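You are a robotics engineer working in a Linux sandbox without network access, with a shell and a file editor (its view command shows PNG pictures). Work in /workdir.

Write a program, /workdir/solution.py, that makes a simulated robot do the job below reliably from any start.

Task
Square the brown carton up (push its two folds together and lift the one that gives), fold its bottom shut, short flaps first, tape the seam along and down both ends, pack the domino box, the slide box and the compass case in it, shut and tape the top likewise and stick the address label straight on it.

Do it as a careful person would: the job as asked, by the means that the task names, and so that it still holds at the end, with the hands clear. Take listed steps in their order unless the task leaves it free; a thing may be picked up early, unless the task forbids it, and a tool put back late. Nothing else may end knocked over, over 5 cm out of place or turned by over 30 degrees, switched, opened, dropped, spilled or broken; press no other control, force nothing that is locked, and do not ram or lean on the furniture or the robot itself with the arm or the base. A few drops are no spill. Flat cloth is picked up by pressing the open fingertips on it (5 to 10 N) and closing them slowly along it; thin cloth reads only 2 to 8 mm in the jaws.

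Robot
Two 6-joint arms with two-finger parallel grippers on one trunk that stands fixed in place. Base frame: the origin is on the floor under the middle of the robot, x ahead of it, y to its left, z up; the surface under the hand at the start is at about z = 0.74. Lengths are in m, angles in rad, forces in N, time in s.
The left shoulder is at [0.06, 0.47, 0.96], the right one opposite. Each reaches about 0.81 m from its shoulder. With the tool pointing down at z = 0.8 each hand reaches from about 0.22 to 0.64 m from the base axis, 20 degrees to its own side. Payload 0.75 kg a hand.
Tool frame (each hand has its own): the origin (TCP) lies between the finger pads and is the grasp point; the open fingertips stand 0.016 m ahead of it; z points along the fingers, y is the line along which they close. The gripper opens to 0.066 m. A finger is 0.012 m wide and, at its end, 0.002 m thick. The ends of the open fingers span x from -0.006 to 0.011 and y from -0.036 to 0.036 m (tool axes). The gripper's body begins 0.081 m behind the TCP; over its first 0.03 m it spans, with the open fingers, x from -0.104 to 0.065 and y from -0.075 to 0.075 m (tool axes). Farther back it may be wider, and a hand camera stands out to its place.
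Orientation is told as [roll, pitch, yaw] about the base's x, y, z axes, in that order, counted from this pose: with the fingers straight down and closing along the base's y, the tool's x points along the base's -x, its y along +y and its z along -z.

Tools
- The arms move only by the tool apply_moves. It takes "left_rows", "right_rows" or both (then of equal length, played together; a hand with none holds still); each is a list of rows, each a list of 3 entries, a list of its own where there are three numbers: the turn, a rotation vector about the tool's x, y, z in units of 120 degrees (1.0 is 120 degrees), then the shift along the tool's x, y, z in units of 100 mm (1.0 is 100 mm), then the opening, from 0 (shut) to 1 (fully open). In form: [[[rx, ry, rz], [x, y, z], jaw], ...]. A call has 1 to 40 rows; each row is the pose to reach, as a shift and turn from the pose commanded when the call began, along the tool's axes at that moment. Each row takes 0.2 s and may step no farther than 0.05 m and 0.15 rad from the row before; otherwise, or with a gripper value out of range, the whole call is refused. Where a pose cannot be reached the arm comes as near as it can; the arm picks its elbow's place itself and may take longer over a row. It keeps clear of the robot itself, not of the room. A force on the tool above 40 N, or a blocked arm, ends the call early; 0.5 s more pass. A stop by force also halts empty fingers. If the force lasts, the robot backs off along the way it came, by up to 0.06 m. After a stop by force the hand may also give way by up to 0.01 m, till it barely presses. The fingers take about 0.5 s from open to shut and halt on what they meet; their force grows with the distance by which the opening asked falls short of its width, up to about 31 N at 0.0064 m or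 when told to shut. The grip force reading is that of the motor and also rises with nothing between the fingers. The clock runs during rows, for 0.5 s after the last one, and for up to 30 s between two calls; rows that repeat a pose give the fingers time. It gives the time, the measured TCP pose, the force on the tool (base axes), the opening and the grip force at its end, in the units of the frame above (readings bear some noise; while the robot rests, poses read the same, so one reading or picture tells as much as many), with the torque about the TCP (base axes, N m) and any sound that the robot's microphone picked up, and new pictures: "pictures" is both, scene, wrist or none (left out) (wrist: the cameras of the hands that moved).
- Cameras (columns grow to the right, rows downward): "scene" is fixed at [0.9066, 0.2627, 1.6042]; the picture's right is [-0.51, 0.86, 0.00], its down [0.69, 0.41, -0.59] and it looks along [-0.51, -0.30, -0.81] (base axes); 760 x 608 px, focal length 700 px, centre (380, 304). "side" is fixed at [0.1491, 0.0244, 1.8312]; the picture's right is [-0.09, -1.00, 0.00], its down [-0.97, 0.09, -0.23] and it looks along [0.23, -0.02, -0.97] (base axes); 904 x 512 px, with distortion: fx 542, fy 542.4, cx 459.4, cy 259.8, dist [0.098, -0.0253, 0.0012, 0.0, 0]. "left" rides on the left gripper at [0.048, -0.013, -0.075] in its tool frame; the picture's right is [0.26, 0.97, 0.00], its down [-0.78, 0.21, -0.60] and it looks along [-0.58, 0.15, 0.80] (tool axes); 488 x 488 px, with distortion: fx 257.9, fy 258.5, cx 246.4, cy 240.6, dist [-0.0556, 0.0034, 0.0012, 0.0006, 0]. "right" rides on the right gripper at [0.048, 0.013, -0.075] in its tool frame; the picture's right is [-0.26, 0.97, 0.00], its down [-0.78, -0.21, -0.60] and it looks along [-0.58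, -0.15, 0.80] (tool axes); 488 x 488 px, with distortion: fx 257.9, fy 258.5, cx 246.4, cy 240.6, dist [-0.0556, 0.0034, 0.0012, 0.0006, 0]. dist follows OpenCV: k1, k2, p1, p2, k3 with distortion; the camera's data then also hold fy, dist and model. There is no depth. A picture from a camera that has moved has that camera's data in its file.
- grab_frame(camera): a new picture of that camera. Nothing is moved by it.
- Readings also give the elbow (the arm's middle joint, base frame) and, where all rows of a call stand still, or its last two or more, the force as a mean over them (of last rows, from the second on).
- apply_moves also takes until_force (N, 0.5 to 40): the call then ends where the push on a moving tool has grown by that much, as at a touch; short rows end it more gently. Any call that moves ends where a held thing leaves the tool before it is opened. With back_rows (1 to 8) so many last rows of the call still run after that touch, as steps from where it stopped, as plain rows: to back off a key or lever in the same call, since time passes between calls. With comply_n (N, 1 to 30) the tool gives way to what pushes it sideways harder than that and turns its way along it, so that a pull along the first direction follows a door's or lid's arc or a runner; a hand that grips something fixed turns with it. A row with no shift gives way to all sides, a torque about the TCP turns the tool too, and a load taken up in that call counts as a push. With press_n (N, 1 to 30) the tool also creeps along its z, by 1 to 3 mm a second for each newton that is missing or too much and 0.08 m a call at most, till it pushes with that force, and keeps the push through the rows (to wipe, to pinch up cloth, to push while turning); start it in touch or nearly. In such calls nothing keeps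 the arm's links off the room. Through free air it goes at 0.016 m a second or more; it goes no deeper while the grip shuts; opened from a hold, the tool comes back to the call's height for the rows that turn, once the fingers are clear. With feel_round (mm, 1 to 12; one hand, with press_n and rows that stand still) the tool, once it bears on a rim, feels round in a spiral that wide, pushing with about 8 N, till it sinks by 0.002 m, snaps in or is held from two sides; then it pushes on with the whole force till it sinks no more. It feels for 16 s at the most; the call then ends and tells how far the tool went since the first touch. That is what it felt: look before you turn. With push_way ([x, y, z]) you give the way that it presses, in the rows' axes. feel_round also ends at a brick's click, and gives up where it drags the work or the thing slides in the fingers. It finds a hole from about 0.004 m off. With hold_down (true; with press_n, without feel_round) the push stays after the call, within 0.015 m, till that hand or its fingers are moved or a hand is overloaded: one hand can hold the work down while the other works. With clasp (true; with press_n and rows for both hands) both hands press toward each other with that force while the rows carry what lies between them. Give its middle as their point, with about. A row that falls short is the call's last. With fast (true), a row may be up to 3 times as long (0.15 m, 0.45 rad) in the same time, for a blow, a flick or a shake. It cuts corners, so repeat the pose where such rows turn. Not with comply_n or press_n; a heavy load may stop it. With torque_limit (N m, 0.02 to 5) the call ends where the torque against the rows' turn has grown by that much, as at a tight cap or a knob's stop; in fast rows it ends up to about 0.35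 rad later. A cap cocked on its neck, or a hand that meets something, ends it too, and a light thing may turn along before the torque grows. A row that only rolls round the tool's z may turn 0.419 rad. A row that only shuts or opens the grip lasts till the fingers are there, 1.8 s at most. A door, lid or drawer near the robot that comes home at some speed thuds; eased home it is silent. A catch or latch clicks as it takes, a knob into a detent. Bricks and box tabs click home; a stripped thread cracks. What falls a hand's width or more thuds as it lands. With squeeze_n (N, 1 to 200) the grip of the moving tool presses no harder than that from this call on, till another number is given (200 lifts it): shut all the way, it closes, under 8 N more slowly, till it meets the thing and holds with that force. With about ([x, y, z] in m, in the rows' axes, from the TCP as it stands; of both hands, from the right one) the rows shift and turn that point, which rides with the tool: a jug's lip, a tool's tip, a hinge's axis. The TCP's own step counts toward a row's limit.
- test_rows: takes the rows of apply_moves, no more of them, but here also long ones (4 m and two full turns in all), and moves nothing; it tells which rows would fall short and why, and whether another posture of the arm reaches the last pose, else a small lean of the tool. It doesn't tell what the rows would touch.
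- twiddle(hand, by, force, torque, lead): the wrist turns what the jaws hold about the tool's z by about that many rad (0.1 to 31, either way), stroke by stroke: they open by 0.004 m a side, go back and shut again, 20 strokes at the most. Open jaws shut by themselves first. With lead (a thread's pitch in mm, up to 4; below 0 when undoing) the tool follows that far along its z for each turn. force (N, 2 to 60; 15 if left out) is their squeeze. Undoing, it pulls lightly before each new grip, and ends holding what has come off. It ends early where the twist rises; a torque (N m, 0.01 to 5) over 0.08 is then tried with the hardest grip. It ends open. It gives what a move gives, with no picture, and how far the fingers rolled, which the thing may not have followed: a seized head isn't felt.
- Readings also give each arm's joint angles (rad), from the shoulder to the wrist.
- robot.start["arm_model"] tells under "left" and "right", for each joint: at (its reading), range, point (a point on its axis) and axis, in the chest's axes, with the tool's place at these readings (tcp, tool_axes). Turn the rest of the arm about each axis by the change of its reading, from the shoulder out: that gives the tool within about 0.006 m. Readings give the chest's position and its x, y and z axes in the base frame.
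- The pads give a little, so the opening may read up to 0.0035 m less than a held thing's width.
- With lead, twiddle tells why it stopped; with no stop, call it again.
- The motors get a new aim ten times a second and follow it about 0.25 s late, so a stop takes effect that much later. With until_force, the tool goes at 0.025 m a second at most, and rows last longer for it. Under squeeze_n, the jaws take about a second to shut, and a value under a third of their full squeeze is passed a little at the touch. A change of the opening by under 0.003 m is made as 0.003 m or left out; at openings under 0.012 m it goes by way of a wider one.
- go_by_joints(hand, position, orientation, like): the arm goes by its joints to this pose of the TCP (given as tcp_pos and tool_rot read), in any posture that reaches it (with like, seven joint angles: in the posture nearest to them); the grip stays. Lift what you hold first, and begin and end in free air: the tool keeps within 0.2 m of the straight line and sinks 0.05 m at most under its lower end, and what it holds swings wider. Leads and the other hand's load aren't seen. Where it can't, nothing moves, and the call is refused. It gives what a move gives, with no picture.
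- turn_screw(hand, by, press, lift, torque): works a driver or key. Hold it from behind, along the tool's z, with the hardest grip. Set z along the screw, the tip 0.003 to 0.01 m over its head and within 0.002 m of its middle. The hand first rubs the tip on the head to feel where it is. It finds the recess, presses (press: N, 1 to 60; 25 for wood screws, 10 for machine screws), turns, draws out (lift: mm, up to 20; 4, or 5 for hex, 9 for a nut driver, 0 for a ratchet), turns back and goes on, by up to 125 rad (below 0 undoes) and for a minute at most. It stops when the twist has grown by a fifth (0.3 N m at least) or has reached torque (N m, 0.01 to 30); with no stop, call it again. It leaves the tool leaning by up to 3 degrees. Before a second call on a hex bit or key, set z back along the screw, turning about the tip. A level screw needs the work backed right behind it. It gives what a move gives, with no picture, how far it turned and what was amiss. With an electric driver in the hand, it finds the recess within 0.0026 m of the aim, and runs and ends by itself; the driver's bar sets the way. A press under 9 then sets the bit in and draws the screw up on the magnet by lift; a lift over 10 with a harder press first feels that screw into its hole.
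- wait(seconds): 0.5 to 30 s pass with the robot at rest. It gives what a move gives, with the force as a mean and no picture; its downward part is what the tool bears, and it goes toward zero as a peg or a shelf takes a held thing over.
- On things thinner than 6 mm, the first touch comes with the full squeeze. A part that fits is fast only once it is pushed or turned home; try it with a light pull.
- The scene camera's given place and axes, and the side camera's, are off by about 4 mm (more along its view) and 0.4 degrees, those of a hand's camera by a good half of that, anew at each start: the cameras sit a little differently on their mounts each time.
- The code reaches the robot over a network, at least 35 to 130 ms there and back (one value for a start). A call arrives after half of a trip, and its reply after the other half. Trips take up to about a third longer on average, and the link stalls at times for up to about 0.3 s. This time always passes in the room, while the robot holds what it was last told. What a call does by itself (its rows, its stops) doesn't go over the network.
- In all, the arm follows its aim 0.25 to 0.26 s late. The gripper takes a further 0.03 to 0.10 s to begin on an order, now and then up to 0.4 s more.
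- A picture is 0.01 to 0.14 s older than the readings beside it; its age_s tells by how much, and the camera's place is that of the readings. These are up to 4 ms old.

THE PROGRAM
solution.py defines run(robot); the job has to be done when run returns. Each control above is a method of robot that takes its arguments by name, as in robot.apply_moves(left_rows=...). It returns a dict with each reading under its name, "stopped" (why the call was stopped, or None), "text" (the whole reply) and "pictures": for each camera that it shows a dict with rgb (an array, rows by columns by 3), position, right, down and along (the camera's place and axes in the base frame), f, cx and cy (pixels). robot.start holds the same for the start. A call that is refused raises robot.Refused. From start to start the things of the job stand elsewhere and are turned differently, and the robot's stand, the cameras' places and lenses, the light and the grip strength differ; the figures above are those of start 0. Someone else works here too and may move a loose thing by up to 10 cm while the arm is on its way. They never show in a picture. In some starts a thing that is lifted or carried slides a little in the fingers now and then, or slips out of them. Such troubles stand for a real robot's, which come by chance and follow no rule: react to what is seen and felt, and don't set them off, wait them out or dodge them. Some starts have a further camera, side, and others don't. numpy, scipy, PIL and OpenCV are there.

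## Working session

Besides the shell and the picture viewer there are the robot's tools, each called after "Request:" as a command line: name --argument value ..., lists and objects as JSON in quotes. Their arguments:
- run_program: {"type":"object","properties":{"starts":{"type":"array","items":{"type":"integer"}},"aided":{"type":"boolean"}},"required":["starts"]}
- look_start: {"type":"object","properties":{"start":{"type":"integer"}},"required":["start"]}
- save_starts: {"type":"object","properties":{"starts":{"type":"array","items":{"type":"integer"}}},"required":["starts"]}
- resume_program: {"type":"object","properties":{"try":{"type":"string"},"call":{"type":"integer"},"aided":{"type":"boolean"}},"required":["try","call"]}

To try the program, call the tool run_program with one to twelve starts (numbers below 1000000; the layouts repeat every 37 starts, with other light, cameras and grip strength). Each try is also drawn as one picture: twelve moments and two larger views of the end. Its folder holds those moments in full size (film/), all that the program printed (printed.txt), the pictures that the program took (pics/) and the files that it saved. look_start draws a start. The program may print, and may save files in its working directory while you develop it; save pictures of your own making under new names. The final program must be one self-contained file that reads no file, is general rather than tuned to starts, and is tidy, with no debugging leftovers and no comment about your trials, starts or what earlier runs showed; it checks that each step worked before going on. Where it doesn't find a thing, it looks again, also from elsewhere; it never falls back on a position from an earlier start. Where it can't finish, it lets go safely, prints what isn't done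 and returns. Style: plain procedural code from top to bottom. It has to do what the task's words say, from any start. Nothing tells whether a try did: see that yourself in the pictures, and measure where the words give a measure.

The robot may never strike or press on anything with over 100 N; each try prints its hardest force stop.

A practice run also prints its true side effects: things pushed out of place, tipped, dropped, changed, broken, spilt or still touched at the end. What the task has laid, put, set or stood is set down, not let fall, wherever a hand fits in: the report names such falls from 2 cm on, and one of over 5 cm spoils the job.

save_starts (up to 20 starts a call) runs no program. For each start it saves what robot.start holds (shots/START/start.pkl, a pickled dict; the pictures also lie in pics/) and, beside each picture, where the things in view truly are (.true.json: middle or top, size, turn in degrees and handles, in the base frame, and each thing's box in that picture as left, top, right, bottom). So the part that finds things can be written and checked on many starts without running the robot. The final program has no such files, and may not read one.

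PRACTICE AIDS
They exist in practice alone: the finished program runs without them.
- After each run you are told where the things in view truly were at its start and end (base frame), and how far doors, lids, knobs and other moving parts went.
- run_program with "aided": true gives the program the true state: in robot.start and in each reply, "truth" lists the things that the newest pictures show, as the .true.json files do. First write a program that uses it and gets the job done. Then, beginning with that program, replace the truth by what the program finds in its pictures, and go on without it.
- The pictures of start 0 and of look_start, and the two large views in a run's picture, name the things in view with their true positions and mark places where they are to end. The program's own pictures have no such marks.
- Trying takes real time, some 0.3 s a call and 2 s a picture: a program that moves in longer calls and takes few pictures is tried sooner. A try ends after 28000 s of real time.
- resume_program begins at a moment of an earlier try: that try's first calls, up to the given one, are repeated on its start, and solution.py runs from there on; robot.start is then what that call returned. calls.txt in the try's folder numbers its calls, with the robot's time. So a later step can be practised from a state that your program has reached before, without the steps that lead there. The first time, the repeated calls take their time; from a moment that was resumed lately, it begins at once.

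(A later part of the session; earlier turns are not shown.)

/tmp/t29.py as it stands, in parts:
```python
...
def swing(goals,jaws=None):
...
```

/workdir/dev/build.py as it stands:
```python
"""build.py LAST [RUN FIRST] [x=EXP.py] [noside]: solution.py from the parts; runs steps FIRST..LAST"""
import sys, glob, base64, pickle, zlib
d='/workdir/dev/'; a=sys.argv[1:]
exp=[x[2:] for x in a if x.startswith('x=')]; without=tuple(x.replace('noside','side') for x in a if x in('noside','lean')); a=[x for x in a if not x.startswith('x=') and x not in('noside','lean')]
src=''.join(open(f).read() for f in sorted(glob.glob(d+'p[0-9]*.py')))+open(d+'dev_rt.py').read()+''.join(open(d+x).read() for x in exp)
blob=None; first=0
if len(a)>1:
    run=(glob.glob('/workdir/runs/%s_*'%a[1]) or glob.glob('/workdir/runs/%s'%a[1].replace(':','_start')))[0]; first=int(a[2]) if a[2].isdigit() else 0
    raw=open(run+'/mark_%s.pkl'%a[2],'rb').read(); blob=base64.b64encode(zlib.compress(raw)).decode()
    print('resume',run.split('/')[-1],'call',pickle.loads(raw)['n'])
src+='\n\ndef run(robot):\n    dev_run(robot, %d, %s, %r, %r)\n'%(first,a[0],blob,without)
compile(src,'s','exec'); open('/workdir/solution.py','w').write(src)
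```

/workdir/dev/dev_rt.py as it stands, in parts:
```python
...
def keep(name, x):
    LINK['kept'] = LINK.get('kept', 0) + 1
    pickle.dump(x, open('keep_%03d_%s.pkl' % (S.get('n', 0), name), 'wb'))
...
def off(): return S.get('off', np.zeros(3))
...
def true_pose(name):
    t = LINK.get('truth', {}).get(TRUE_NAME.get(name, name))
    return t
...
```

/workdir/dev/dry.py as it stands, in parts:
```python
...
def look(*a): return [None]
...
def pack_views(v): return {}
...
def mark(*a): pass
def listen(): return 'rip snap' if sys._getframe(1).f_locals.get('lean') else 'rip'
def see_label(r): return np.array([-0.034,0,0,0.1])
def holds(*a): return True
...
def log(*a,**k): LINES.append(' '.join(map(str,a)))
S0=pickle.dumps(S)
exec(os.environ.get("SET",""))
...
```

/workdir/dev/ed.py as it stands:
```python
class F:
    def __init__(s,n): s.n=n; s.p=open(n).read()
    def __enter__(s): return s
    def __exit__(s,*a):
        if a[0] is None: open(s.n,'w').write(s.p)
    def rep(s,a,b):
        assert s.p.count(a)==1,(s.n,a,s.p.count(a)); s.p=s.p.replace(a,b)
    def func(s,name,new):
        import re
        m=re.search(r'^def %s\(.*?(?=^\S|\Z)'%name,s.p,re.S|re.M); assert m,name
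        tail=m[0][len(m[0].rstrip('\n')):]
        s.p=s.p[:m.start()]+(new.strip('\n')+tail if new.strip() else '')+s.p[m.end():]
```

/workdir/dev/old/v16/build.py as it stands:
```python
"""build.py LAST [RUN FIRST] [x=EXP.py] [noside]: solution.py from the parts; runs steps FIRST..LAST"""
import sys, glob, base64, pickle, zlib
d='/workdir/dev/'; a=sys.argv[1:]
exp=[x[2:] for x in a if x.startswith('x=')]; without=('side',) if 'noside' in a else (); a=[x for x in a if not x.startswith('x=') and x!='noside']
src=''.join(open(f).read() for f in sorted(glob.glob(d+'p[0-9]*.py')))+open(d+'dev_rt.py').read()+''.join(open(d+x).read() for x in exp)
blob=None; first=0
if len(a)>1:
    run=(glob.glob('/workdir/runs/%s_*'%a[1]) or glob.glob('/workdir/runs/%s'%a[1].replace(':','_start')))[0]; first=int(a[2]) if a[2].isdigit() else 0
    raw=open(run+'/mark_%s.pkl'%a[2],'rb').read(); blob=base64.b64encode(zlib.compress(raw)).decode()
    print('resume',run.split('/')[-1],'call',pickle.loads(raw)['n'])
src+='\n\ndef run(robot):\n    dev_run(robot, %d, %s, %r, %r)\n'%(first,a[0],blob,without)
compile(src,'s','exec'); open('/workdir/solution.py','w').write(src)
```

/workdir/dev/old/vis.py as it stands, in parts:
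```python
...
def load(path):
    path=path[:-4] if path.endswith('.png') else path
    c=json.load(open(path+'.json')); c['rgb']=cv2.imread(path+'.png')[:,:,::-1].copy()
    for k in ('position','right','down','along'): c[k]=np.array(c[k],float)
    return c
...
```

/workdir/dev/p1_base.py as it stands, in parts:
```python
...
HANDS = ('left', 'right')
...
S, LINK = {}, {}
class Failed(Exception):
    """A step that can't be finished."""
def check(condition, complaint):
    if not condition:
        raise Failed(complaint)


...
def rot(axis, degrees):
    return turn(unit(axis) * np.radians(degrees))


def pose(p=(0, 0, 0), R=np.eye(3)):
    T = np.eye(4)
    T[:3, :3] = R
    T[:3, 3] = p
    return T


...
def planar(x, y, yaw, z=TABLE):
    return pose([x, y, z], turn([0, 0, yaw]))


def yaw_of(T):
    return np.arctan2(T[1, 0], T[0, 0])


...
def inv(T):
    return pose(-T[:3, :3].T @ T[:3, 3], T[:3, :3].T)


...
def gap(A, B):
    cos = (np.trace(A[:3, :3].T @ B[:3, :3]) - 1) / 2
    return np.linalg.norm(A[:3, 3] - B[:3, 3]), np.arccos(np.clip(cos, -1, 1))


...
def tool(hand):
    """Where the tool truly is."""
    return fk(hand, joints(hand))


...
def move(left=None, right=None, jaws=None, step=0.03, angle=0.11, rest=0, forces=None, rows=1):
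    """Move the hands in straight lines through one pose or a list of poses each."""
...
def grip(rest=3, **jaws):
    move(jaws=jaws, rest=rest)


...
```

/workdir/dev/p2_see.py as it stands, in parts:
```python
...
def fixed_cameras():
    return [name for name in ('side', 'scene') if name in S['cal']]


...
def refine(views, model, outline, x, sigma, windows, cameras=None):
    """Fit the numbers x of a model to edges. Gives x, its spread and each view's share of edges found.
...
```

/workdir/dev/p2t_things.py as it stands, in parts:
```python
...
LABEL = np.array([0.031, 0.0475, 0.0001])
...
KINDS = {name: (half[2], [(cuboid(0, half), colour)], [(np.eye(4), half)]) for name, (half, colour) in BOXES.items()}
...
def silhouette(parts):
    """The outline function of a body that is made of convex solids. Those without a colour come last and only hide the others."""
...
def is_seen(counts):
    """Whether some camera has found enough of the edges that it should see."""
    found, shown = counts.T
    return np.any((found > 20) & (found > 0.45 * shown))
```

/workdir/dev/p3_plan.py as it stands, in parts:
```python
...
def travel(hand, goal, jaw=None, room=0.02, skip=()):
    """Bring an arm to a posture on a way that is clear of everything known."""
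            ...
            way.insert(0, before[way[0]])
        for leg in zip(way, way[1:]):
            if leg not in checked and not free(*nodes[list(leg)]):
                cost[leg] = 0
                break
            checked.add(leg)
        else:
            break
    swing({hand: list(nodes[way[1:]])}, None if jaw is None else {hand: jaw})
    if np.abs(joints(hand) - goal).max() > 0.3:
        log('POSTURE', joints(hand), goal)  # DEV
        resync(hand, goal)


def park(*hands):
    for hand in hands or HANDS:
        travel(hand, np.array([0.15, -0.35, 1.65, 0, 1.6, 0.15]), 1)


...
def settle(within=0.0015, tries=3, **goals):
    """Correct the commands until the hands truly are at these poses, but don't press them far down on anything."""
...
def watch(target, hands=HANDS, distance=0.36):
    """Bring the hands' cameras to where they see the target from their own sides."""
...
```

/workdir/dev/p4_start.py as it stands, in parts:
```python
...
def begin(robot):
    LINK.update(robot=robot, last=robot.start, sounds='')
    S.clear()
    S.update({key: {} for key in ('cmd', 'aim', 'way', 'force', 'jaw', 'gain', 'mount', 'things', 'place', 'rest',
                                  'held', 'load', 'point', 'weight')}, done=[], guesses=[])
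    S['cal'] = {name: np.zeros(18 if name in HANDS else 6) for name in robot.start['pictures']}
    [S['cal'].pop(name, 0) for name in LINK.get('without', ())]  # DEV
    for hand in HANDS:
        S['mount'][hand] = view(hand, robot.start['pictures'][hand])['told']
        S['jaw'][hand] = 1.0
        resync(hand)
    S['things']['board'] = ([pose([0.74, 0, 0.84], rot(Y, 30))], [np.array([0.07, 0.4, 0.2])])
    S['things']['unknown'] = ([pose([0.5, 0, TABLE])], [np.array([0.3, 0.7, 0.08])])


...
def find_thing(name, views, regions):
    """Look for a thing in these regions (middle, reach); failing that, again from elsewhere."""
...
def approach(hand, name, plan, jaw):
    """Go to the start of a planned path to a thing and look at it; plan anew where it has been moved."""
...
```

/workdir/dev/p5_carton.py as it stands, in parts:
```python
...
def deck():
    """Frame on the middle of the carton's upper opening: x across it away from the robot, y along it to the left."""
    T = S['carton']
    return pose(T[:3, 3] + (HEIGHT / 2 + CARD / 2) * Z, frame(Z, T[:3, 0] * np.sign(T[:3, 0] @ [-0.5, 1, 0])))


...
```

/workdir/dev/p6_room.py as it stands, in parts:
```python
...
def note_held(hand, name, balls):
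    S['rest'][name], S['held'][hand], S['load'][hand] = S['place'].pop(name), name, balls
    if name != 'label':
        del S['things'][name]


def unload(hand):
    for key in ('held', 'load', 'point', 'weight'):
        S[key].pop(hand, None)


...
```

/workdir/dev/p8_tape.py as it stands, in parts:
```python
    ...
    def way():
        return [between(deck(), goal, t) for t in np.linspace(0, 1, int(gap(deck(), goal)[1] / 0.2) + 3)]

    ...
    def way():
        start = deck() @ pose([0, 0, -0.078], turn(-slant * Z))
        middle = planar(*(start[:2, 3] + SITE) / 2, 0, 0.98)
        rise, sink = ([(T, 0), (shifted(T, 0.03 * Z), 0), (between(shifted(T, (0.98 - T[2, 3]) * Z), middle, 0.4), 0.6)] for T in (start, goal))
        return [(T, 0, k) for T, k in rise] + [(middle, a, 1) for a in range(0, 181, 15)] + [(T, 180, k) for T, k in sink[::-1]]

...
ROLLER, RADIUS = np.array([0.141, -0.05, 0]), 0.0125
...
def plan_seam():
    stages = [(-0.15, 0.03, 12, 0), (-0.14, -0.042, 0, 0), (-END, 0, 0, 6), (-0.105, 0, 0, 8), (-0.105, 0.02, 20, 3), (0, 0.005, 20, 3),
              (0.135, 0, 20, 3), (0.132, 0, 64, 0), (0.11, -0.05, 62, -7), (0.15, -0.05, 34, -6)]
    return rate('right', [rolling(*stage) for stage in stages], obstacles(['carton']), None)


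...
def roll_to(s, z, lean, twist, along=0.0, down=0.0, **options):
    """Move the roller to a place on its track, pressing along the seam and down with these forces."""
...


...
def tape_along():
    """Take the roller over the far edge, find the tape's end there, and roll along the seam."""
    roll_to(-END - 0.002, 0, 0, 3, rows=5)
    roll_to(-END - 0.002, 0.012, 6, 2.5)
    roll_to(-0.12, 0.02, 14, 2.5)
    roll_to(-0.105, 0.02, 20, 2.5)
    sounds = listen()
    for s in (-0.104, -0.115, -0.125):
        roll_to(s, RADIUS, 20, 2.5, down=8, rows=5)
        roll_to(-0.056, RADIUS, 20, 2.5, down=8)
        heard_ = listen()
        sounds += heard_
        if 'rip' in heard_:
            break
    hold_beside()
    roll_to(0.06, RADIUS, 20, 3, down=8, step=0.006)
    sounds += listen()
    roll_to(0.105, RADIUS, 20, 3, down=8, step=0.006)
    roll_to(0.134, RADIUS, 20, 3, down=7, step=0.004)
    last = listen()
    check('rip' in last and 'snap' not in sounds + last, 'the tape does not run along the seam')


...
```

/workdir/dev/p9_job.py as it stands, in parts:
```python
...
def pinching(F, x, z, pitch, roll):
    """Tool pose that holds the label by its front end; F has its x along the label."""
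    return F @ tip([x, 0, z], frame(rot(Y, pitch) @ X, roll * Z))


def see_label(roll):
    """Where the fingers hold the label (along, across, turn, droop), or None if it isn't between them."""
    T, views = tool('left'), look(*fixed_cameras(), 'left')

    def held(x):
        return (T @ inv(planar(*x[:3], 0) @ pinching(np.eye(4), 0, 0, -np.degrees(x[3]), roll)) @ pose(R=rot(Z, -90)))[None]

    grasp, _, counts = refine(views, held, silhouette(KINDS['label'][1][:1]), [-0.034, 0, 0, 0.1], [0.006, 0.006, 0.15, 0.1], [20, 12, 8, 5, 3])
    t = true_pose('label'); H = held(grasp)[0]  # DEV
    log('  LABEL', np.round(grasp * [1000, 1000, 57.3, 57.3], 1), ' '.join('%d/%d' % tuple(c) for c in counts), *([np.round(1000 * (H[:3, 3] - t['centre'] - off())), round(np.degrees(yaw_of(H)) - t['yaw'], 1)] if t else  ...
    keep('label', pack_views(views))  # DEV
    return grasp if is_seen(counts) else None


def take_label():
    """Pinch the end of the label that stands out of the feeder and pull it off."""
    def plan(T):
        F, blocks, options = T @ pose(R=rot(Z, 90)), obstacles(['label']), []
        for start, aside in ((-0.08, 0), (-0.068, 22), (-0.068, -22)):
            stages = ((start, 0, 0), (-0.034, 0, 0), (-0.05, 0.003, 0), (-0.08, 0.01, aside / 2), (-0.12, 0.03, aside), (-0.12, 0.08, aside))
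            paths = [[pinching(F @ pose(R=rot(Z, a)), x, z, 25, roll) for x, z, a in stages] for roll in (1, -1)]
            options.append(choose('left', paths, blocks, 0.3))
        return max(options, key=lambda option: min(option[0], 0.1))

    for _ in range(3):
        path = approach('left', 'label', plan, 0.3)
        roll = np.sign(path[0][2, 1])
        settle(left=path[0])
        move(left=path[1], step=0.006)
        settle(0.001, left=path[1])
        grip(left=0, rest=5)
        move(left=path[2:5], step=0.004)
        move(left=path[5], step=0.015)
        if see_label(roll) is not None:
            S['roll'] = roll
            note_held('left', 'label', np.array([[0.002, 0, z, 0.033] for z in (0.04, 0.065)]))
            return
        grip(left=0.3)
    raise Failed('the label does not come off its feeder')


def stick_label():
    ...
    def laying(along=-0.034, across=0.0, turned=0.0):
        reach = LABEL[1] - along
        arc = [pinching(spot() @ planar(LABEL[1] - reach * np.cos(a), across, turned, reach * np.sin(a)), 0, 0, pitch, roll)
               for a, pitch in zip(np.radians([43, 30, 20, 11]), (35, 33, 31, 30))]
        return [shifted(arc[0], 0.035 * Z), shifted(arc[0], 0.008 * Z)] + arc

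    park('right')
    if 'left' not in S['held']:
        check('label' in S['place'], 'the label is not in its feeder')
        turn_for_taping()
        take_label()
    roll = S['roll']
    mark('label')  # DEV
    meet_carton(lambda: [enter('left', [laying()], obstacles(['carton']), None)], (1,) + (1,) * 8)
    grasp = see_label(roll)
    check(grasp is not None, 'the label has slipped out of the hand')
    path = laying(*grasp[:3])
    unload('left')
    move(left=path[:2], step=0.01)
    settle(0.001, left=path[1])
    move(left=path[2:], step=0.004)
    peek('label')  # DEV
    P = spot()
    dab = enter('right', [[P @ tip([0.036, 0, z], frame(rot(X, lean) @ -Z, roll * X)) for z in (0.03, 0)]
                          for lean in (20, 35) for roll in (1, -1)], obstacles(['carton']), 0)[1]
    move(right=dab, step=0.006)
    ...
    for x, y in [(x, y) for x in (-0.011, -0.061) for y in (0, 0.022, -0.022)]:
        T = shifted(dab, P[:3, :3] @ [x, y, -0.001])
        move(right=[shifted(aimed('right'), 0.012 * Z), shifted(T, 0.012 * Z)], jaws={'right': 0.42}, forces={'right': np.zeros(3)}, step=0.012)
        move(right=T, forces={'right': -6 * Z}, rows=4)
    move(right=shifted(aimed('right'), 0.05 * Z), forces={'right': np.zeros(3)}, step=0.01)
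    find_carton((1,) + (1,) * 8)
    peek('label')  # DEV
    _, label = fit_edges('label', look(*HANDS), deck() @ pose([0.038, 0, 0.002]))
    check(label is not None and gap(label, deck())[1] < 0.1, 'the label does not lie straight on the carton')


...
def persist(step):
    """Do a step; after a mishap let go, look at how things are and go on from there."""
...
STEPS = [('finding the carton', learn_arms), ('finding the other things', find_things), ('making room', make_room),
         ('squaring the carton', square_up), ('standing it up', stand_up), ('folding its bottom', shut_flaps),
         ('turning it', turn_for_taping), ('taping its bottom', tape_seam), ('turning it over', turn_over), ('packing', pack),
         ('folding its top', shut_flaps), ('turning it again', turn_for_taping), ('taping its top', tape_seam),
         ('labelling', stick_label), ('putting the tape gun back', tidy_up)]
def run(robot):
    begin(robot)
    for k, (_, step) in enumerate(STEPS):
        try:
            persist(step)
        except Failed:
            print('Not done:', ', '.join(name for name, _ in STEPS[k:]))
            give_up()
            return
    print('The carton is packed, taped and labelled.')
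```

View /workdir/tmp/a.png

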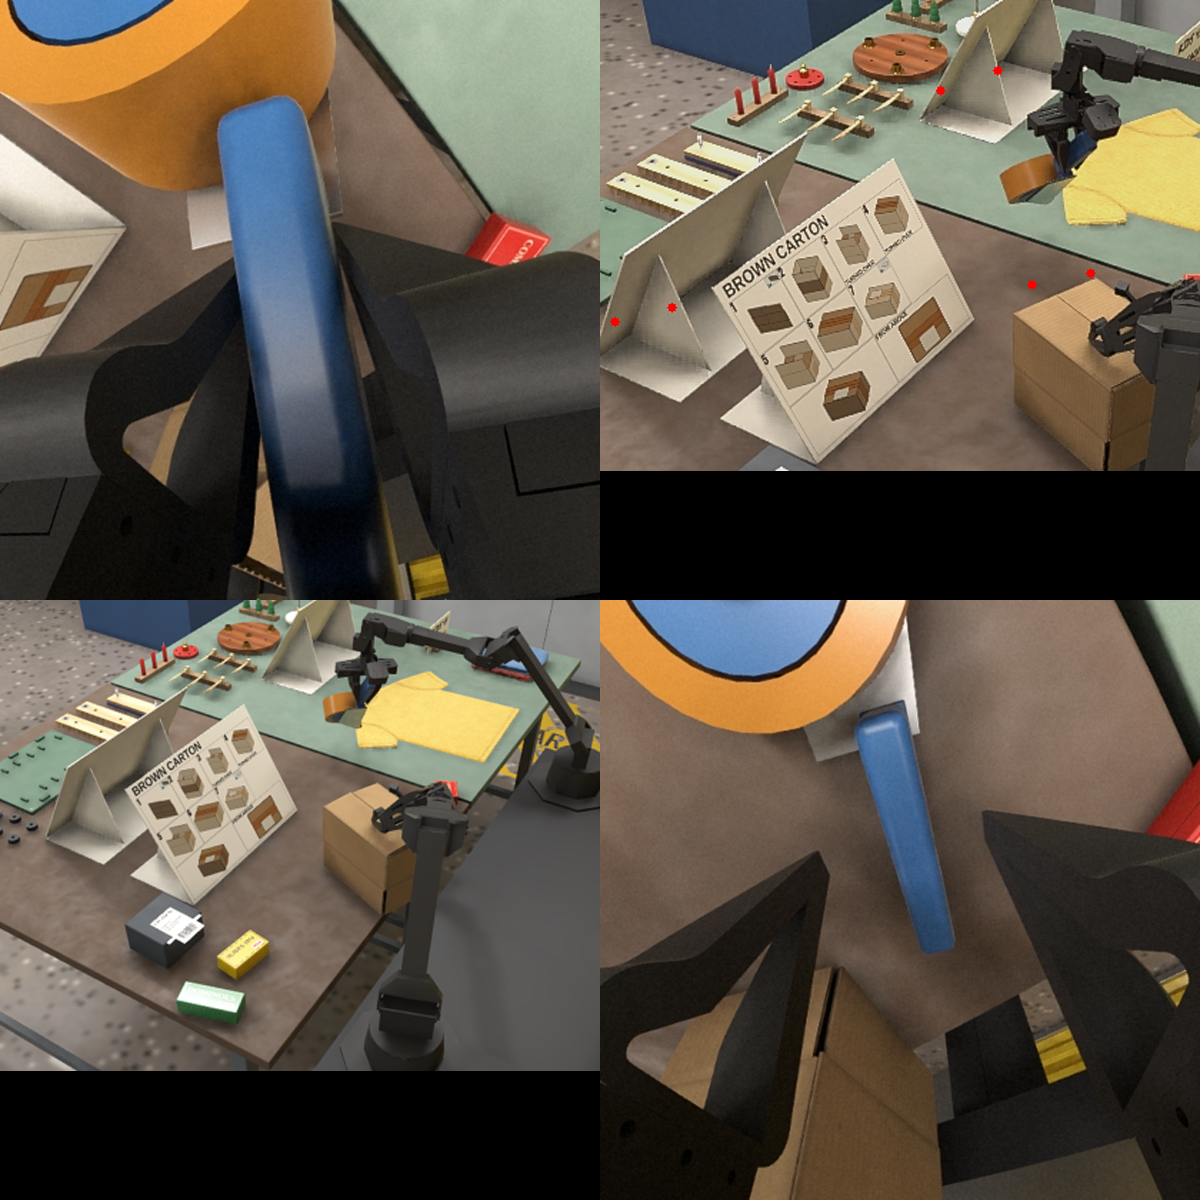

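```bash
cd /workdir/dev; cat > /tmp/e4.py <<'EOF'
from ed import F
with F('p9_job.py') as f:
    f.func('see_label', '''def see_label():
    """Let the right camera look at the label: where the fingers hold it (along, across, turn), or None if it isn't between them."""
    T = tool('left')

    def held(x):
        return (T @ inv(planar(*x[:3], 0) @ pinching(np.eye(4), 0, 0, -np.degrees(x[3]), S['roll'])) @ pose(R=rot(Z, -90)))[None]

    for distance in (0.25, 0.33):
        watch(T[:3, 3], ['right'], distance)
        views = look(*fixed_cameras(), 'right')
        grasp, _, counts = refine(views, held, silhouette(KINDS['label'][1][:1]), [-0.034, 0, 0, 0.1], [0.006, 0.006, 0.15, 0.1],
                                  [20, 12, 8, 5, 3])
        t = true_pose('label'); H = held(grasp)[0]  # DEV
        log('  LABEL', np.round(grasp * [1000, 1000, 57.3, 57.3], 1), ' '.join('%d/%d' % tuple(c) for c in counts), *([np.round(1000 * (H[:3, 3] - t['centre'] - off())), round(np.degrees(yaw_of(H)) - t['yaw'], 1)] if t else []))  # DEV
        keep('label', pack_views(views))  # DEV
        if is_seen(counts):
            return grasp[:3]
    return None
''')
    f.rep('''    for _ in range(3):
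        path = approach('left', 'label', plan, 0.3)
        roll = np.sign(path[0][2, 1])
        settle(left=path[0])
        move(left=path[1], step=0.006)
        settle(0.001, left=path[1])
        grip(left=0, rest=5)
        move(left=path[2:5], step=0.004)
        move(left=path[5], step=0.015)
        if see_label(roll) is not None:
            S['roll'] = roll
            note_held('left', 'label', np.array([[0.002, 0, z, 0.033] for z in (0.04, 0.065)]))
            return
        grip(left=0.3)
    raise Failed('the label does not come off its feeder')
''', '''    path = approach('left', 'label', plan, 0.3)
    S['roll'] = np.sign(path[0][2, 1])
    settle(left=path[0])
    move(left=path[1], step=0.006)
    settle(0.001, left=path[1])
    grip(left=0, rest=5)
    move(left=path[2:5], step=0.004)
    move(left=path[5], step=0.015)
    note_held('left', 'label', np.array([[0.002, 0, z, 0.033] for z in (0.04, 0.065)]))
''')
    f.rep("turned, reach * np.sin(a)), 0, 0, pitch, roll)", "turned, reach * np.sin(a)), 0, 0, pitch, S['roll'])")
    f.rep('''    roll = S['roll']
    mark('label')  # DEV
''', '''    mark('label')  # DEV
''')
    f.rep('''    grasp = see_label(roll)
    check(grasp is not None, 'the label has slipped out of the hand')
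    path = laying(*grasp[:3])
''', '''    grasp = see_label()
    if grasp is None:
        park('right')
        find_thing('label', look(*fixed_cameras(), *HANDS), [(S['rest']['label'][:2, 3], 0.05)])
        unload('left')
        raise Failed('the label has stayed in its feeder')
    path = laying(*grasp)
''')
    f.rep('''    check(label is not None and gap(label, deck())[1] < 0.1, 'the label does not lie straight on the carton')
''', '''    if label is None or gap(label, deck())[1] > 0.1:
        S['flaws'].append('the label is not seen to lie straight on the carton')
''')
    f.rep("    print('The carton is packed, taped and labelled.')", "    print('Not done well: ' + ', '.join(S['flaws']) if S['flaws'] else 'The carton is packed, taped and labelled.')")
with F('p4_start.py') as f:
    f.rep("done=[], guesses=[])", "done=[], guesses=[], flaws=[])")
with F('p3_plan.py') as f:
    f.rep("    swing({hand: list(nodes[way[1:]])}, None if jaw is None else {hand: jaw})",
          "    swing({hand: list(nodes[way[1:]])}, None if jaw is None else {hand: jaw}, 0.4 if hand in S['weight'] else 1)")
EOF
PYTHONPATH=. python3 /tmp/e4.py; sed -i "s/^def see_label(r): return np.array(\[-0.034,0,0,0.1\])/def see_label(): watch(tool('left')[:3,3],['right'],0.25); return np.array([-0.034,0,0])/" dry.py; sed -i "s/^S0=pickle.dumps(S)/S['flaws']=[]; S0=pickle.dumps(S)/" dry.py; sed -n '/^def dev_run/,$p' dev_rt.py | cut -c1-220; ls ../runs/091_start31/mark*; (OMP_NUM_THREADS=1 python3 dry.py n 0 10 15 31 | cut -c1-150)
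```

```text
def dev_run(robot, first, last, resume=None, without=()):
    import zlib
    LINK.update(quiet=2, without=without, lean='lean' in without)
    try:
        if resume:
            S.update(pickle.loads(zlib.decompress(base64.b64decode(resume)))); LINK.update(robot=robot, last=robot.start)
            if not isinstance(S['rest'], dict): S['rest'] = {'tape gun': S['rest']}
            if 'tape gun' in S['place']: S.setdefault('home', S['place']['tape gun'])
            if 'left_tcp_pos' not in robot.start: LINK['last'] = S['last']
        else: begin(robot)
        if 'experiment' in globals(): return experiment(robot)
        for k in range(first, last + 1):
            t0 = time.time(); persist(STEPS[k][1]); h = heard()
            log('STEP', k, STEPS[k][0], 'done t=%.0f' % LINK['last']['time_s'], 'real %.0f' % (time.time() - t0), h[:80]); mark(str(k + 1))
    except Exception as e:
        log('FAIL', traceback.format_exc()[-700:]); print('FAIL', repr(e)[:200])
        try: look(*fixed_cameras(), *HANDS); show('carton')
        except Exception: pass
def gun_truth(what):
    if 'off' not in S or LINK.get('lean'): return log('  ', what, heard())
    look('scene'); t = true_pose('tape gun')
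    if not t: return log('  ', what, heard())
    T = tool('right') @ inv(gun_grip(S['grasp'])); D = inv(deck())
    c, h = apply(inv(T), t['centre'] + off()), apply(inv(T), t['handles'][0] + off())
    v = c - h; yaw = np.arctan2(v[1], v[0]) - np.arctan2(0.017, 0.093); pit = np.arctan2(-v[2], np.hypot(v[0], v[1]))
    W = D @ T @ pose(c, turn([0, 0, yaw]) @ turn([0, pit, 0]))
    log('  ', what, np.round(apply(W, ROLLER) * 1000).astype(int), 'tw %.1f p %.1f' % (np.degrees(yaw + S['grasp'][4]), np.degrees(pit)), 'tilt', t['tilt'], 'F', np.round(D[:3, :3] @ LINK['last']['right_wrist_force']).as
../runs/091_start31/mark_1.pkl
../runs/091_start31/mark_10.pkl
../runs/091_start31/mark_11.pkl
../runs/091_start31/mark_12.pkl
../runs/091_start31/mark_13.pkl
../runs/091_start31/mark_2.pkl
../runs/091_start31/mark_3.pkl
../runs/091_start31/mark_4.pkl
../runs/091_start31/mark_5.pkl
../runs/091_start31/mark_6.pkl
../runs/091_start31/mark_7.pkl
../runs/091_start31/mark_8.pkl
../runs/091_start31/mark_9.pkl
../runs/091_start31/mark_label.pkl
../runs/091_start31/mark_near.pkl
../runs/091_start31/mark_wall.pkl
0 ok t=882 cpu 14 l-fold_other_flaps:-0.01 l-turn_over:-0.36
10 ok t=862 cpu 15 l-fold_other_flaps:-0.01 l-turn_over:-0.36 l-pack_box:0.03
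15 ok t=831 cpu 13 l-fold_other_flaps:-0.01 l-turn_over:-0.36 l-pack_box:0.02
31 ok t=854 cpu 13 l-fold_other_flaps:-0.01 l-turn_over:-0.36
```

```bash
cd /workdir/runs; echo "== 0"; grep -E "folds|TROUBLE|STOP|site|SHIFT" 091_start0/log.txt | cut -c1-250 | head -24; echo "== 15"; grep -E "folds|site" 091_start15/log.txt | cut -c1-90 | grep -v "folds 2 3" | head -20; echo "== 27"; grep -B7 -A3 "STOP" 091_start27/log.txt | cut -c1-200; echo "== 32"; grep -B14 "does not run" 091_start32/log.txt | cut -c1-170; grep -h CUT 091_*/log.txt | tr '\n' ';'
```

```text
== 0
site [ 0.455 -0.03 ] -82.0
  SHIFT slide box [0.316 0.186] [0.301 0.192]
  SHIFT domino box [0.45  0.293] [0.436 0.3  ]
  SHIFT tape gun [ 0.432 -0.36 ] [ 0.435 -0.355]
  folds 2 3 [-190.6    3.4] [179.8   9.3] slack -2.0 [0.0003 0.001 ]
  folds 2 3 [-190.5    3.4] [179.8   9.2] slack -2.0 [ 0.0003 -0.0005]
  folds 2 3 [-190.8    3.2] [179.6   9.1] slack -2.0 [ 0.0003 -0.002 ]
  folds 2 3 [-190.6    3.3] [179.7   8.9] slack -2.1 [ 0.0003 -0.0035]
  folds 2 17 [-189.     3.4] [181.2   8.4] slack -2.2 [ 0.0003 -0.0035]
  folds 12.0 17 [-188.4    3.5] [180.8  28.3] slack -0.6 [ 0.0003 -0.0035]
  folds 28.0 15 [-189.3    4. ] [173.8  69.9] slack 7.2 [ 0.0003 -0.0035]
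#135 t=211 | l [0.428 0.166 0.76 ] e[2 0 2] r[-0.1 -0.8 -0.8] F[ 1 -1 0] w0.0 g24 | r [ 0.486 -0.194 0.837] e[ 7 -3 10] r[ 0.2 -1.7 0.2] F[ 0 -1 0] w14.1 g0 STOP stopped in row 5 (right hand): the arm was blocked; the commanded pose is now the measur
TROUBLE 0 stopped in row 5 (right hand): the arm was blocked; the commanded pose is now the measured @ square_up:1748 open_folds:1718 press:1698 #137
  folds 2.9446329267128046 3 [-192.2    2.8] [178.2  10.1] slack -2.0 [ 0.     -0.0011]
  folds 2.9446329267128046 17 [-188.3    3.6] [181.8  10. ] slack -2.2 [ 0.     -0.0011]
  folds 12.0 17 [-188.2    3.8] [178.8  33.4] slack -2.4 [ 0.     -0.0011]
  folds 28.0 15 [-187.2    4.4] [162.6  77.6] slack -4.5 [ 0.     -0.0011]
  folds 45.0 10 [-167.7    2.8] [149.  117.6] slack -8.5 [ 0.     -0.0011]
  folds 65.0 7 [-141.5    3.9] [129.3 143.8] slack -11.9 [ 0.     -0.0011]
  folds 92.0 5 [-128.7    4.4] [ 83.6 152.5] slack -5.5 [ 0.     -0.0011]
== 15
site [0.44 0.04] -82.0
  folds 2 17 [-158.    12.7] [128.5  13.2] slack -85.8 [ 0.0027 -0.0028]
  folds 2 17 [-157.8   13.2] [127.   14.5] slack -87.5 [ 0.0027 -0.0033]
  folds 2 17 [-188.4    6. ] [185.4   8.5] slack 1.3 [ 0.0022 -0.0003]
  folds 12.0 17 [-188.6    6. ] [183.9  30.6] slack 2.8 [ 0.0022 -0.0003]
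  folds 28.0 15 [-187.8    6.8] [165.9  77.6] slack -1.2 [ 0.0022 -0.0003]
  folds 45.0 10 [-148.4    6.3] [172.7 117.3] slack -5.6 [ 0.0022 -0.0003]
  folds 65.0 7 [-93.3   5.7] [176.6 146. ] slack -12.6 [ 0.0022 -0.0003]
  folds 92.0 5 [-65.1   6.2] [150.9 153.4] slack -3.0 [ 0.0022 -0.0003]
== 27
  THING slide box    [0.316 0.289] 176 err [-6.7  2.4] 0.4 spread [0.6 0.5] 45/47
  THING slide box    [0.334 0.304] 139 err [11.4 17.3] -36.9 spread [1.4 1.3] 28/81
  THING tape gun     [ 0.448 -0.261] 0  spread [0.5 0.5] 102/110
  THING tape gun     [ 0.448 -0.261] 0  spread [0.6 0.5] 100/110
  THING slide box    [0.318 0.293] 177 err [-5.5  5.6] 0.6 spread [0.5 0.2] 0/0 45/63
  THING slide box    [0.287 0.294] -4 err [-36.4   7.5] 0.5 spread [10.   0.7] 0/0 31/87
  THING slide box    [0.317 0.293] 177 err [-5.5  5.6] 0.6 spread [0.5 0.2] 45/63
#426 t=718 STOP stopped in row 1 (left hand): the force on the tool passed its limit at 42 N (the readings are from after the
TROUBLE 0 stopped in row 1 (left hand): the force on the tool passed its limit at 42 N (the readings @ pack:2319 pack_box:2297 take_box:1444 squeeze:331 #427
     T domino box [0.372, -0.047, 0.765] yaw 177.0 tilt 7 [0.744, 0.786]
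     T slide box [0.361, 0.315, 0.758] yaw 178.0 tilt 0 [0.74, 0.776]
== 32
   -138  -40  0  0.0 F0.0 
   -125  -40  0  4.0 F4.0 rip
   -125  -27  0  5.0 F5.0 rip
   -125   -1  0  5.0 F5.0 rip
   -127    0  0  3.0 F0.0 
   -127   12  6  2.5 F0.0 
   -120   20 14  2.5 F0.0 
   -105   20 20  2.5 F0.0 
   -104   12 20  2.5 F8.0 rip
    -56   12 20  2.5 F8.0 
  enter left hold_beside 0.43 0
     60   12 20  3.0 F8.0 
    105   12 20  3.0 F8.0 snap
    134   12 20  3.0 F7.0 
TROUBLE 0 the tape does not run along the seam @ tape_seam:2251 lay_tape:2234 tape_along:2194 #605
  CUT 38 0 6;  CUT 38 0 6;  CUT 46 0 6;  CUT 46 0 6;  CUT 33 0 6;  CUT 46 0 6;  CUT 25 0 6;  CUT 46 0 6;  CUT 33 0 6;  CUT 46 0 6;  CUT 21 0 6;  CUT 46 0 6;  CUT 38 0 6;  CUT 38 0 6;  CUT 33 0 6;  CUT 38 0 6;  CUT 33 0 6;  CUT 46 0 6;  CUT 33 0 6;  CUT 38 0 6;  CUT 21 0 6;  CUT 46 0 6;
```

```bash
cd /workdir/runs; cat 091_*/log.txt 089_*/log.txt 088_*/log.txt | grep -E "^ +(-104|-115|-125|-56|60|105|134) +12 20" | awk '{k=$1":"$6; if ($1==-104) printf "\n"; printf "%s ", k}' | sort | uniq -c | sort -rn; cd ../dev; python3 build.py 14 091:31 13 noside lean
```

```text
     15 -104:rip -56:rip 60:rip, 105:rip, 134: 
      6 -104:rip -56:rip 60:rip, 105:rip 134:rip 
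      6 -104:[ -56:[ 60:[ 105:[ 134:[ 
      6 -104: -56:rip 60:rip, 105:rip 134:rip 
      5 -104: -56:rip 60:rip,rip, 105:rip 134: 
      4 -104:rip -56:rip 60:rip,rip, 105:rip 134: 
      2 -104:rip -56:rip 60:rip, 105:rip 134: 
      2 -104:[ -56:[ 60:[-1 105:[ 134:[ 
      2 -104:[ -56:[ 60:[ 105:[ 134:[-11 
      2 -104:[ -56:[ 60:[ 105:[ 134:[-10 
      2 -104: -56:rip 60:rip, 105:rip, 134: 
      1 -104:rip -56:rip, 60:rip, 105:rip 134: 
      1 -104:rip -56:rip 60:rip,rip, 105:rip, 134: 
      1 -104:rip -56: 60: 105:snap 134: 
      1 -104:[ -56:[-10 60:[-8 105:[ 134:[-15 
      1 -104:[ -56:[ 60:[-6 105:[ 134:[-15 
      1 -104:[ -56:[ 60:[-4 105:[ 134:[-12 
      1 -104:[ -56:[ 60:[-2 105:[ 134:[-10 
      1 -104:[ -56:[ 60:[ 105:[-1 134:[-13 
      1 -104: -56:rip 60:rip, 105:rip 134: 
      1 
resume 091_start31 call 591
```

```bash
cd /workdir/dev; cat > /tmp/e5.py <<'EOF'
from ed import F
with F('p8_tape.py') as f:
    f.rep('''        roll_to(s, RADIUS, 20, 2.5, down=8, rows=5)
''', '''        roll_to(s, RADIUS, 20, 2.5, down=8, rows=5)
        sounds += listen()
''')
with F('dev_rt.py') as f:
    f.rep("            if 'tape gun' in S['place']: S.setdefault", "            S.setdefault('flaws', [])\n            if 'tape gun' in S['place']: S.setdefault")
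EOF
PYTHONPATH=. python3 /tmp/e5.py
python3 - <<'EOF'
import pickle,zlib,base64
K=pickle.load(open('/workdir/runs/091_start29/keep_396_fit.pkl','rb'))
b=base64.b64encode(zlib.compress(pickle.dumps(K['S']))).decode()
open('/workdir/dev/x29.py','w').write('''
def experiment(robot):
    import zlib
    if robot.start['time_s'] < 700:
        S.clear(); S.update(pickle.loads(zlib.decompress(base64.b64decode(%r))))
        travel('right', plan_seam()[1][0], None, 0.012); print('travelled', tool('right')[:3, 3]); return
    for k in (13, 14): persist(STEPS[k][1]); log('STEP', k)
    print(S['flaws'])
''' % b)
EOF
python3 build.py 14 091:31 13 noside lean x=x29.py; grep -E "^ *591 " ../runs/091_start31/calls.txt
```

```text
resume 091_start31 call 591
591 1030.7 s grab_frame
```

Request:
resume_program --try "091_start31" --call 591 --aided true

```text
start 31: the program ran to its end; ended at 1137 s after 59 calls; force stops 0; side effects: none; picture: runs/092_start31/film.png
truly, at the start (base frame, m): brown carton middle [0.45, 0.117, 0.742], turned -90.0 degrees; domino box middle [0.349, 0.365, 0.758], turned 11.0 degrees; brown carton inside top [0.408, 0.117, 0.818], turned -90.0 degrees; slide box middle [0.471, 0.462, 0.758], turned 0.0 degrees; compass case middle [0.47, -0.401, 0.755], turned 92.0 degrees; address label middle [0.526, 0.358, 0.815], turned -90.0 degrees; brown carton back bottom flap middle [0.364, -0.032, 0.751], turned to 0.0 degrees (shut 90.0, open 0.0); brown carton back wall middle [0.45, -0.032, 0.751], turned to 178.0 degrees (shut 90.0, open 0.0); brown carton front bottom flap middle [0.364, 0.117, 0.742], turned to 0.0 degrees (shut 90.0, open 0.0); label feeder middle [0.561, 0.357, 0.777], turned -90.0 degrees;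 brown carton left bottom flap middle [0.368, 0.153, 0.748], turned to 0.0 degrees (shut 90.0, open 0.0); brown carton left wall middle [0.45, 0.153, 0.748], turned to 2.0 degrees (shut 90.0, open 0.0); brown carton back top flap middle [0.536, -0.032, 0.751], turned to 0.0 degrees (shut 90.0, open 0.0); brown carton front top flap middle [0.536, 0.117, 0.742], turned to 0.0 degrees (shut 90.0, open 0.0); brown carton left top flap middle [0.532, 0.153, 0.748], turned to 0.0 degrees (shut 90.0, open 0.0); blue tape gun middle [0.454, -0.254, 0.769], turned 10.0 degrees
truly, at the end (base frame, m): brown carton middle [0.39, 0.053, 0.79], turned -25.0 degrees; domino box middle [0.387, -0.027, 0.764], turned 67.0 degrees; brown carton inside top [0.358, -0.016, 0.748], turned -25.0 degrees; slide box middle [0.337, 0.009, 0.765], turned 65.0 degrees; compass case middle [0.368, 0.003, 0.797], turned -113.0 degrees; address label middle [0.376, 0.017, 0.84], turned -114.0 degrees; label feeder middle [0.561, 0.358, 0.777], turned -90.0 degrees; blue tape gun middle [0.455, -0.266, 0.769], turned 1.0 degrees
truly, parts that move: brown carton back bottom flap turns from 90 (shut) to 0 (open) degrees: 0 at the start, -2.3 to 90.3 on the way, 90 at the end; brown carton back wall turns from 90 (shut) to 0 (open) degrees: 178 at the start, 45 to 178 on the way, 91.4 at the end; brown carton front bottom flap turns from 90 (shut) to 0 (open) degrees: 0 at the start, -3.6 to 90.3 on the way, 90 at the end; brown carton left bottom flap turns from 90 (shut) to 0 (open) degrees: 0 at the start, 0 to 111.8 on the way, 89.7 at the end; brown carton left wall turns from 90 (shut) to 0 (open) degrees: 2 at the start, 2 to 135 on the way, 88.6 at the end; brown carton back top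 flap turns from 90 (shut) to 0 (open) degrees: 0 at the start, -5 to 90.3 on the way, 90.2 at the end; brown carton front top flap turns from 90 (shut) to 0 (open) degrees: 0 at the start, -2.2 to 90.3 on the way, 90.3 at the end; brown carton left top flap turns from 90 (shut) to 0 (open) degrees: 0 at the start, 0 to 112.6 on the way, 90 at the end
[]
```

Request:
resume_program --try "091_start29" --call 394 --aided true

```text
start 29: the program ran to its end; ended at 668 s after 2 calls; force stops 1, the hardest at 40 N; side effects: lot carton back bottom is still touched; lot carton front bottom is still touched; lot gun is still touched; lot gun does not stay where it was left; picture: runs/093_start29/film.png
truly, at the start (base frame, m): brown carton middle [0.459, 0.139, 0.742], turned -101.0 degrees; domino box middle [0.458, 0.501, 0.758], turned -163.0 degrees; brown carton inside top [0.418, 0.147, 0.818], turned -101.0 degrees; slide box middle [0.477, 0.364, 0.758], turned -99.0 degrees; compass case middle [0.356, -0.386, 0.755], turned 118.0 degrees; address label middle [0.609, 0.408, 0.815], turned -93.0 degrees; brown carton back bottom flap middle [0.345, 0.009, 0.751], turned to 0.0 degrees (shut 90.0, open 0.0); brown carton back wall middle [0.43, -0.008, 0.751], turned to 178.0 degrees (shut 90.0, open 0.0); brown carton front bottom flap middle [0.375, 0.156, 0.742], turned to 0.0 degrees (shut 90.0, open 0.0); brown carton left bottom flap middle [0.386, 0.19, 0.748], turned to 0.0 degrees (shut 90.0, open 0.0); brown carton back top flap middle [0.514, -0.025, 0.751], turned to 0.0 degrees (shut 90.0, open 0.0); brown carton left wall middle [0.466, 0.173, 0.748], turned to 2.0 degrees (shut 90.0, open 0.0); brown carton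 front top flap middle [0.544, 0.122, 0.742], turned to 0.0 degrees (shut 90.0, open 0.0); brown carton left top flap middle [0.547, 0.157, 0.748], turned to 0.0 degrees (shut 90.0, open 0.0); label feeder middle [0.645, 0.406, 0.777], turned -93.0 degrees
truly, at the end (base frame, m): brown carton middle [0.332, -0.088, 0.864], turned -22.0 degrees; domino box middle [0.458, 0.501, 0.758], turned -163.0 degrees; slide box middle [0.477, 0.364, 0.758], turned -99.0 degrees; compass case middle [0.356, -0.386, 0.755], turned 118.0 degrees; address label middle [0.609, 0.408, 0.815], turned -93.0 degrees; brown carton back bottom flap middle [0.378, 0.018, 0.912], turned to 90.3 degrees (shut 90.0, open 0.0); brown carton front bottom flap middle [0.347, -0.053, 0.912], turned to 90.3 degrees (shut 90.0, open 0.0); brown carton left bottom flap middle [0.294, 0.009, 0.908], turned to 90.0 degrees (shut 90.0, open 0.0); blue tape gun middle [0.517, -0.077, 1.093], turned -15.0 degrees; brown carton back wall middle [0.393, 0.053, 0.864], turned to 91.2 degrees (shut 90.0, open 0.0); brown carton left wall middle [0.259, 0.024, 0.864], turned to 88.8 degrees (shut 90.0, open 0.0); brown carton back top flap middle [0.393, 0.053, 0.778], turned to 0.2 degrees (shut 90.0, open 0.0); brown carton left top flap middle [0.259, 0.024, 0.781], turned to 0.0 degrees (shut 90.0, open 0.0); brown carton front top flap middle [0.333, -0.088, 0.778], turned to 0.9 degrees (shut 90.0, open 0.0); leaflet middle [0.759, 0.077, 0.873], turned -91.0 degrees
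truly, parts that move: brown carton back bottom flap turns from 90 (shut) to 0 (open) degrees: 0 at the start, -2.1 to 90.3 on the way, 90.3 at the end; brown carton back wall turns from 90 (shut) to 0 (open) degrees: 178 at the start, 45 to 178 on the way, 91.2 at the end; brown carton front bottom flap turns from 90 (shut) to 0 (open) degrees: 0 at the start, -3.8 to 90.3 on the way, 90.3 at the end; brown carton left bottom flap turns from 90 (shut) to 0 (open) degrees: 0 at the start, 0 to 110.8 on the way, 90 at the end; brown carton back top flap turns from 90 (shut) to 0 (open) degrees: 0 at the start, -1.1 to 1.6 on the way, 0.2 at the end; brown carton left wall turns from 90 (shut) to 0 (open) degrees: 2 at the start, 2 to 135 on the way, 88.8 at the end; brown carton front top flap turns from 90 (shut) to 0 (open) degrees: 0 at the start, -3.2 to 4.6 on the way, 0.9 at the end; brown carton left top flap turns from 90 (shut) to 0 (open) degrees: 0 at the start, 0 to 0 on the way, 0 at the end
travelled [ 0.4934 -0.0539  1.1501]
```

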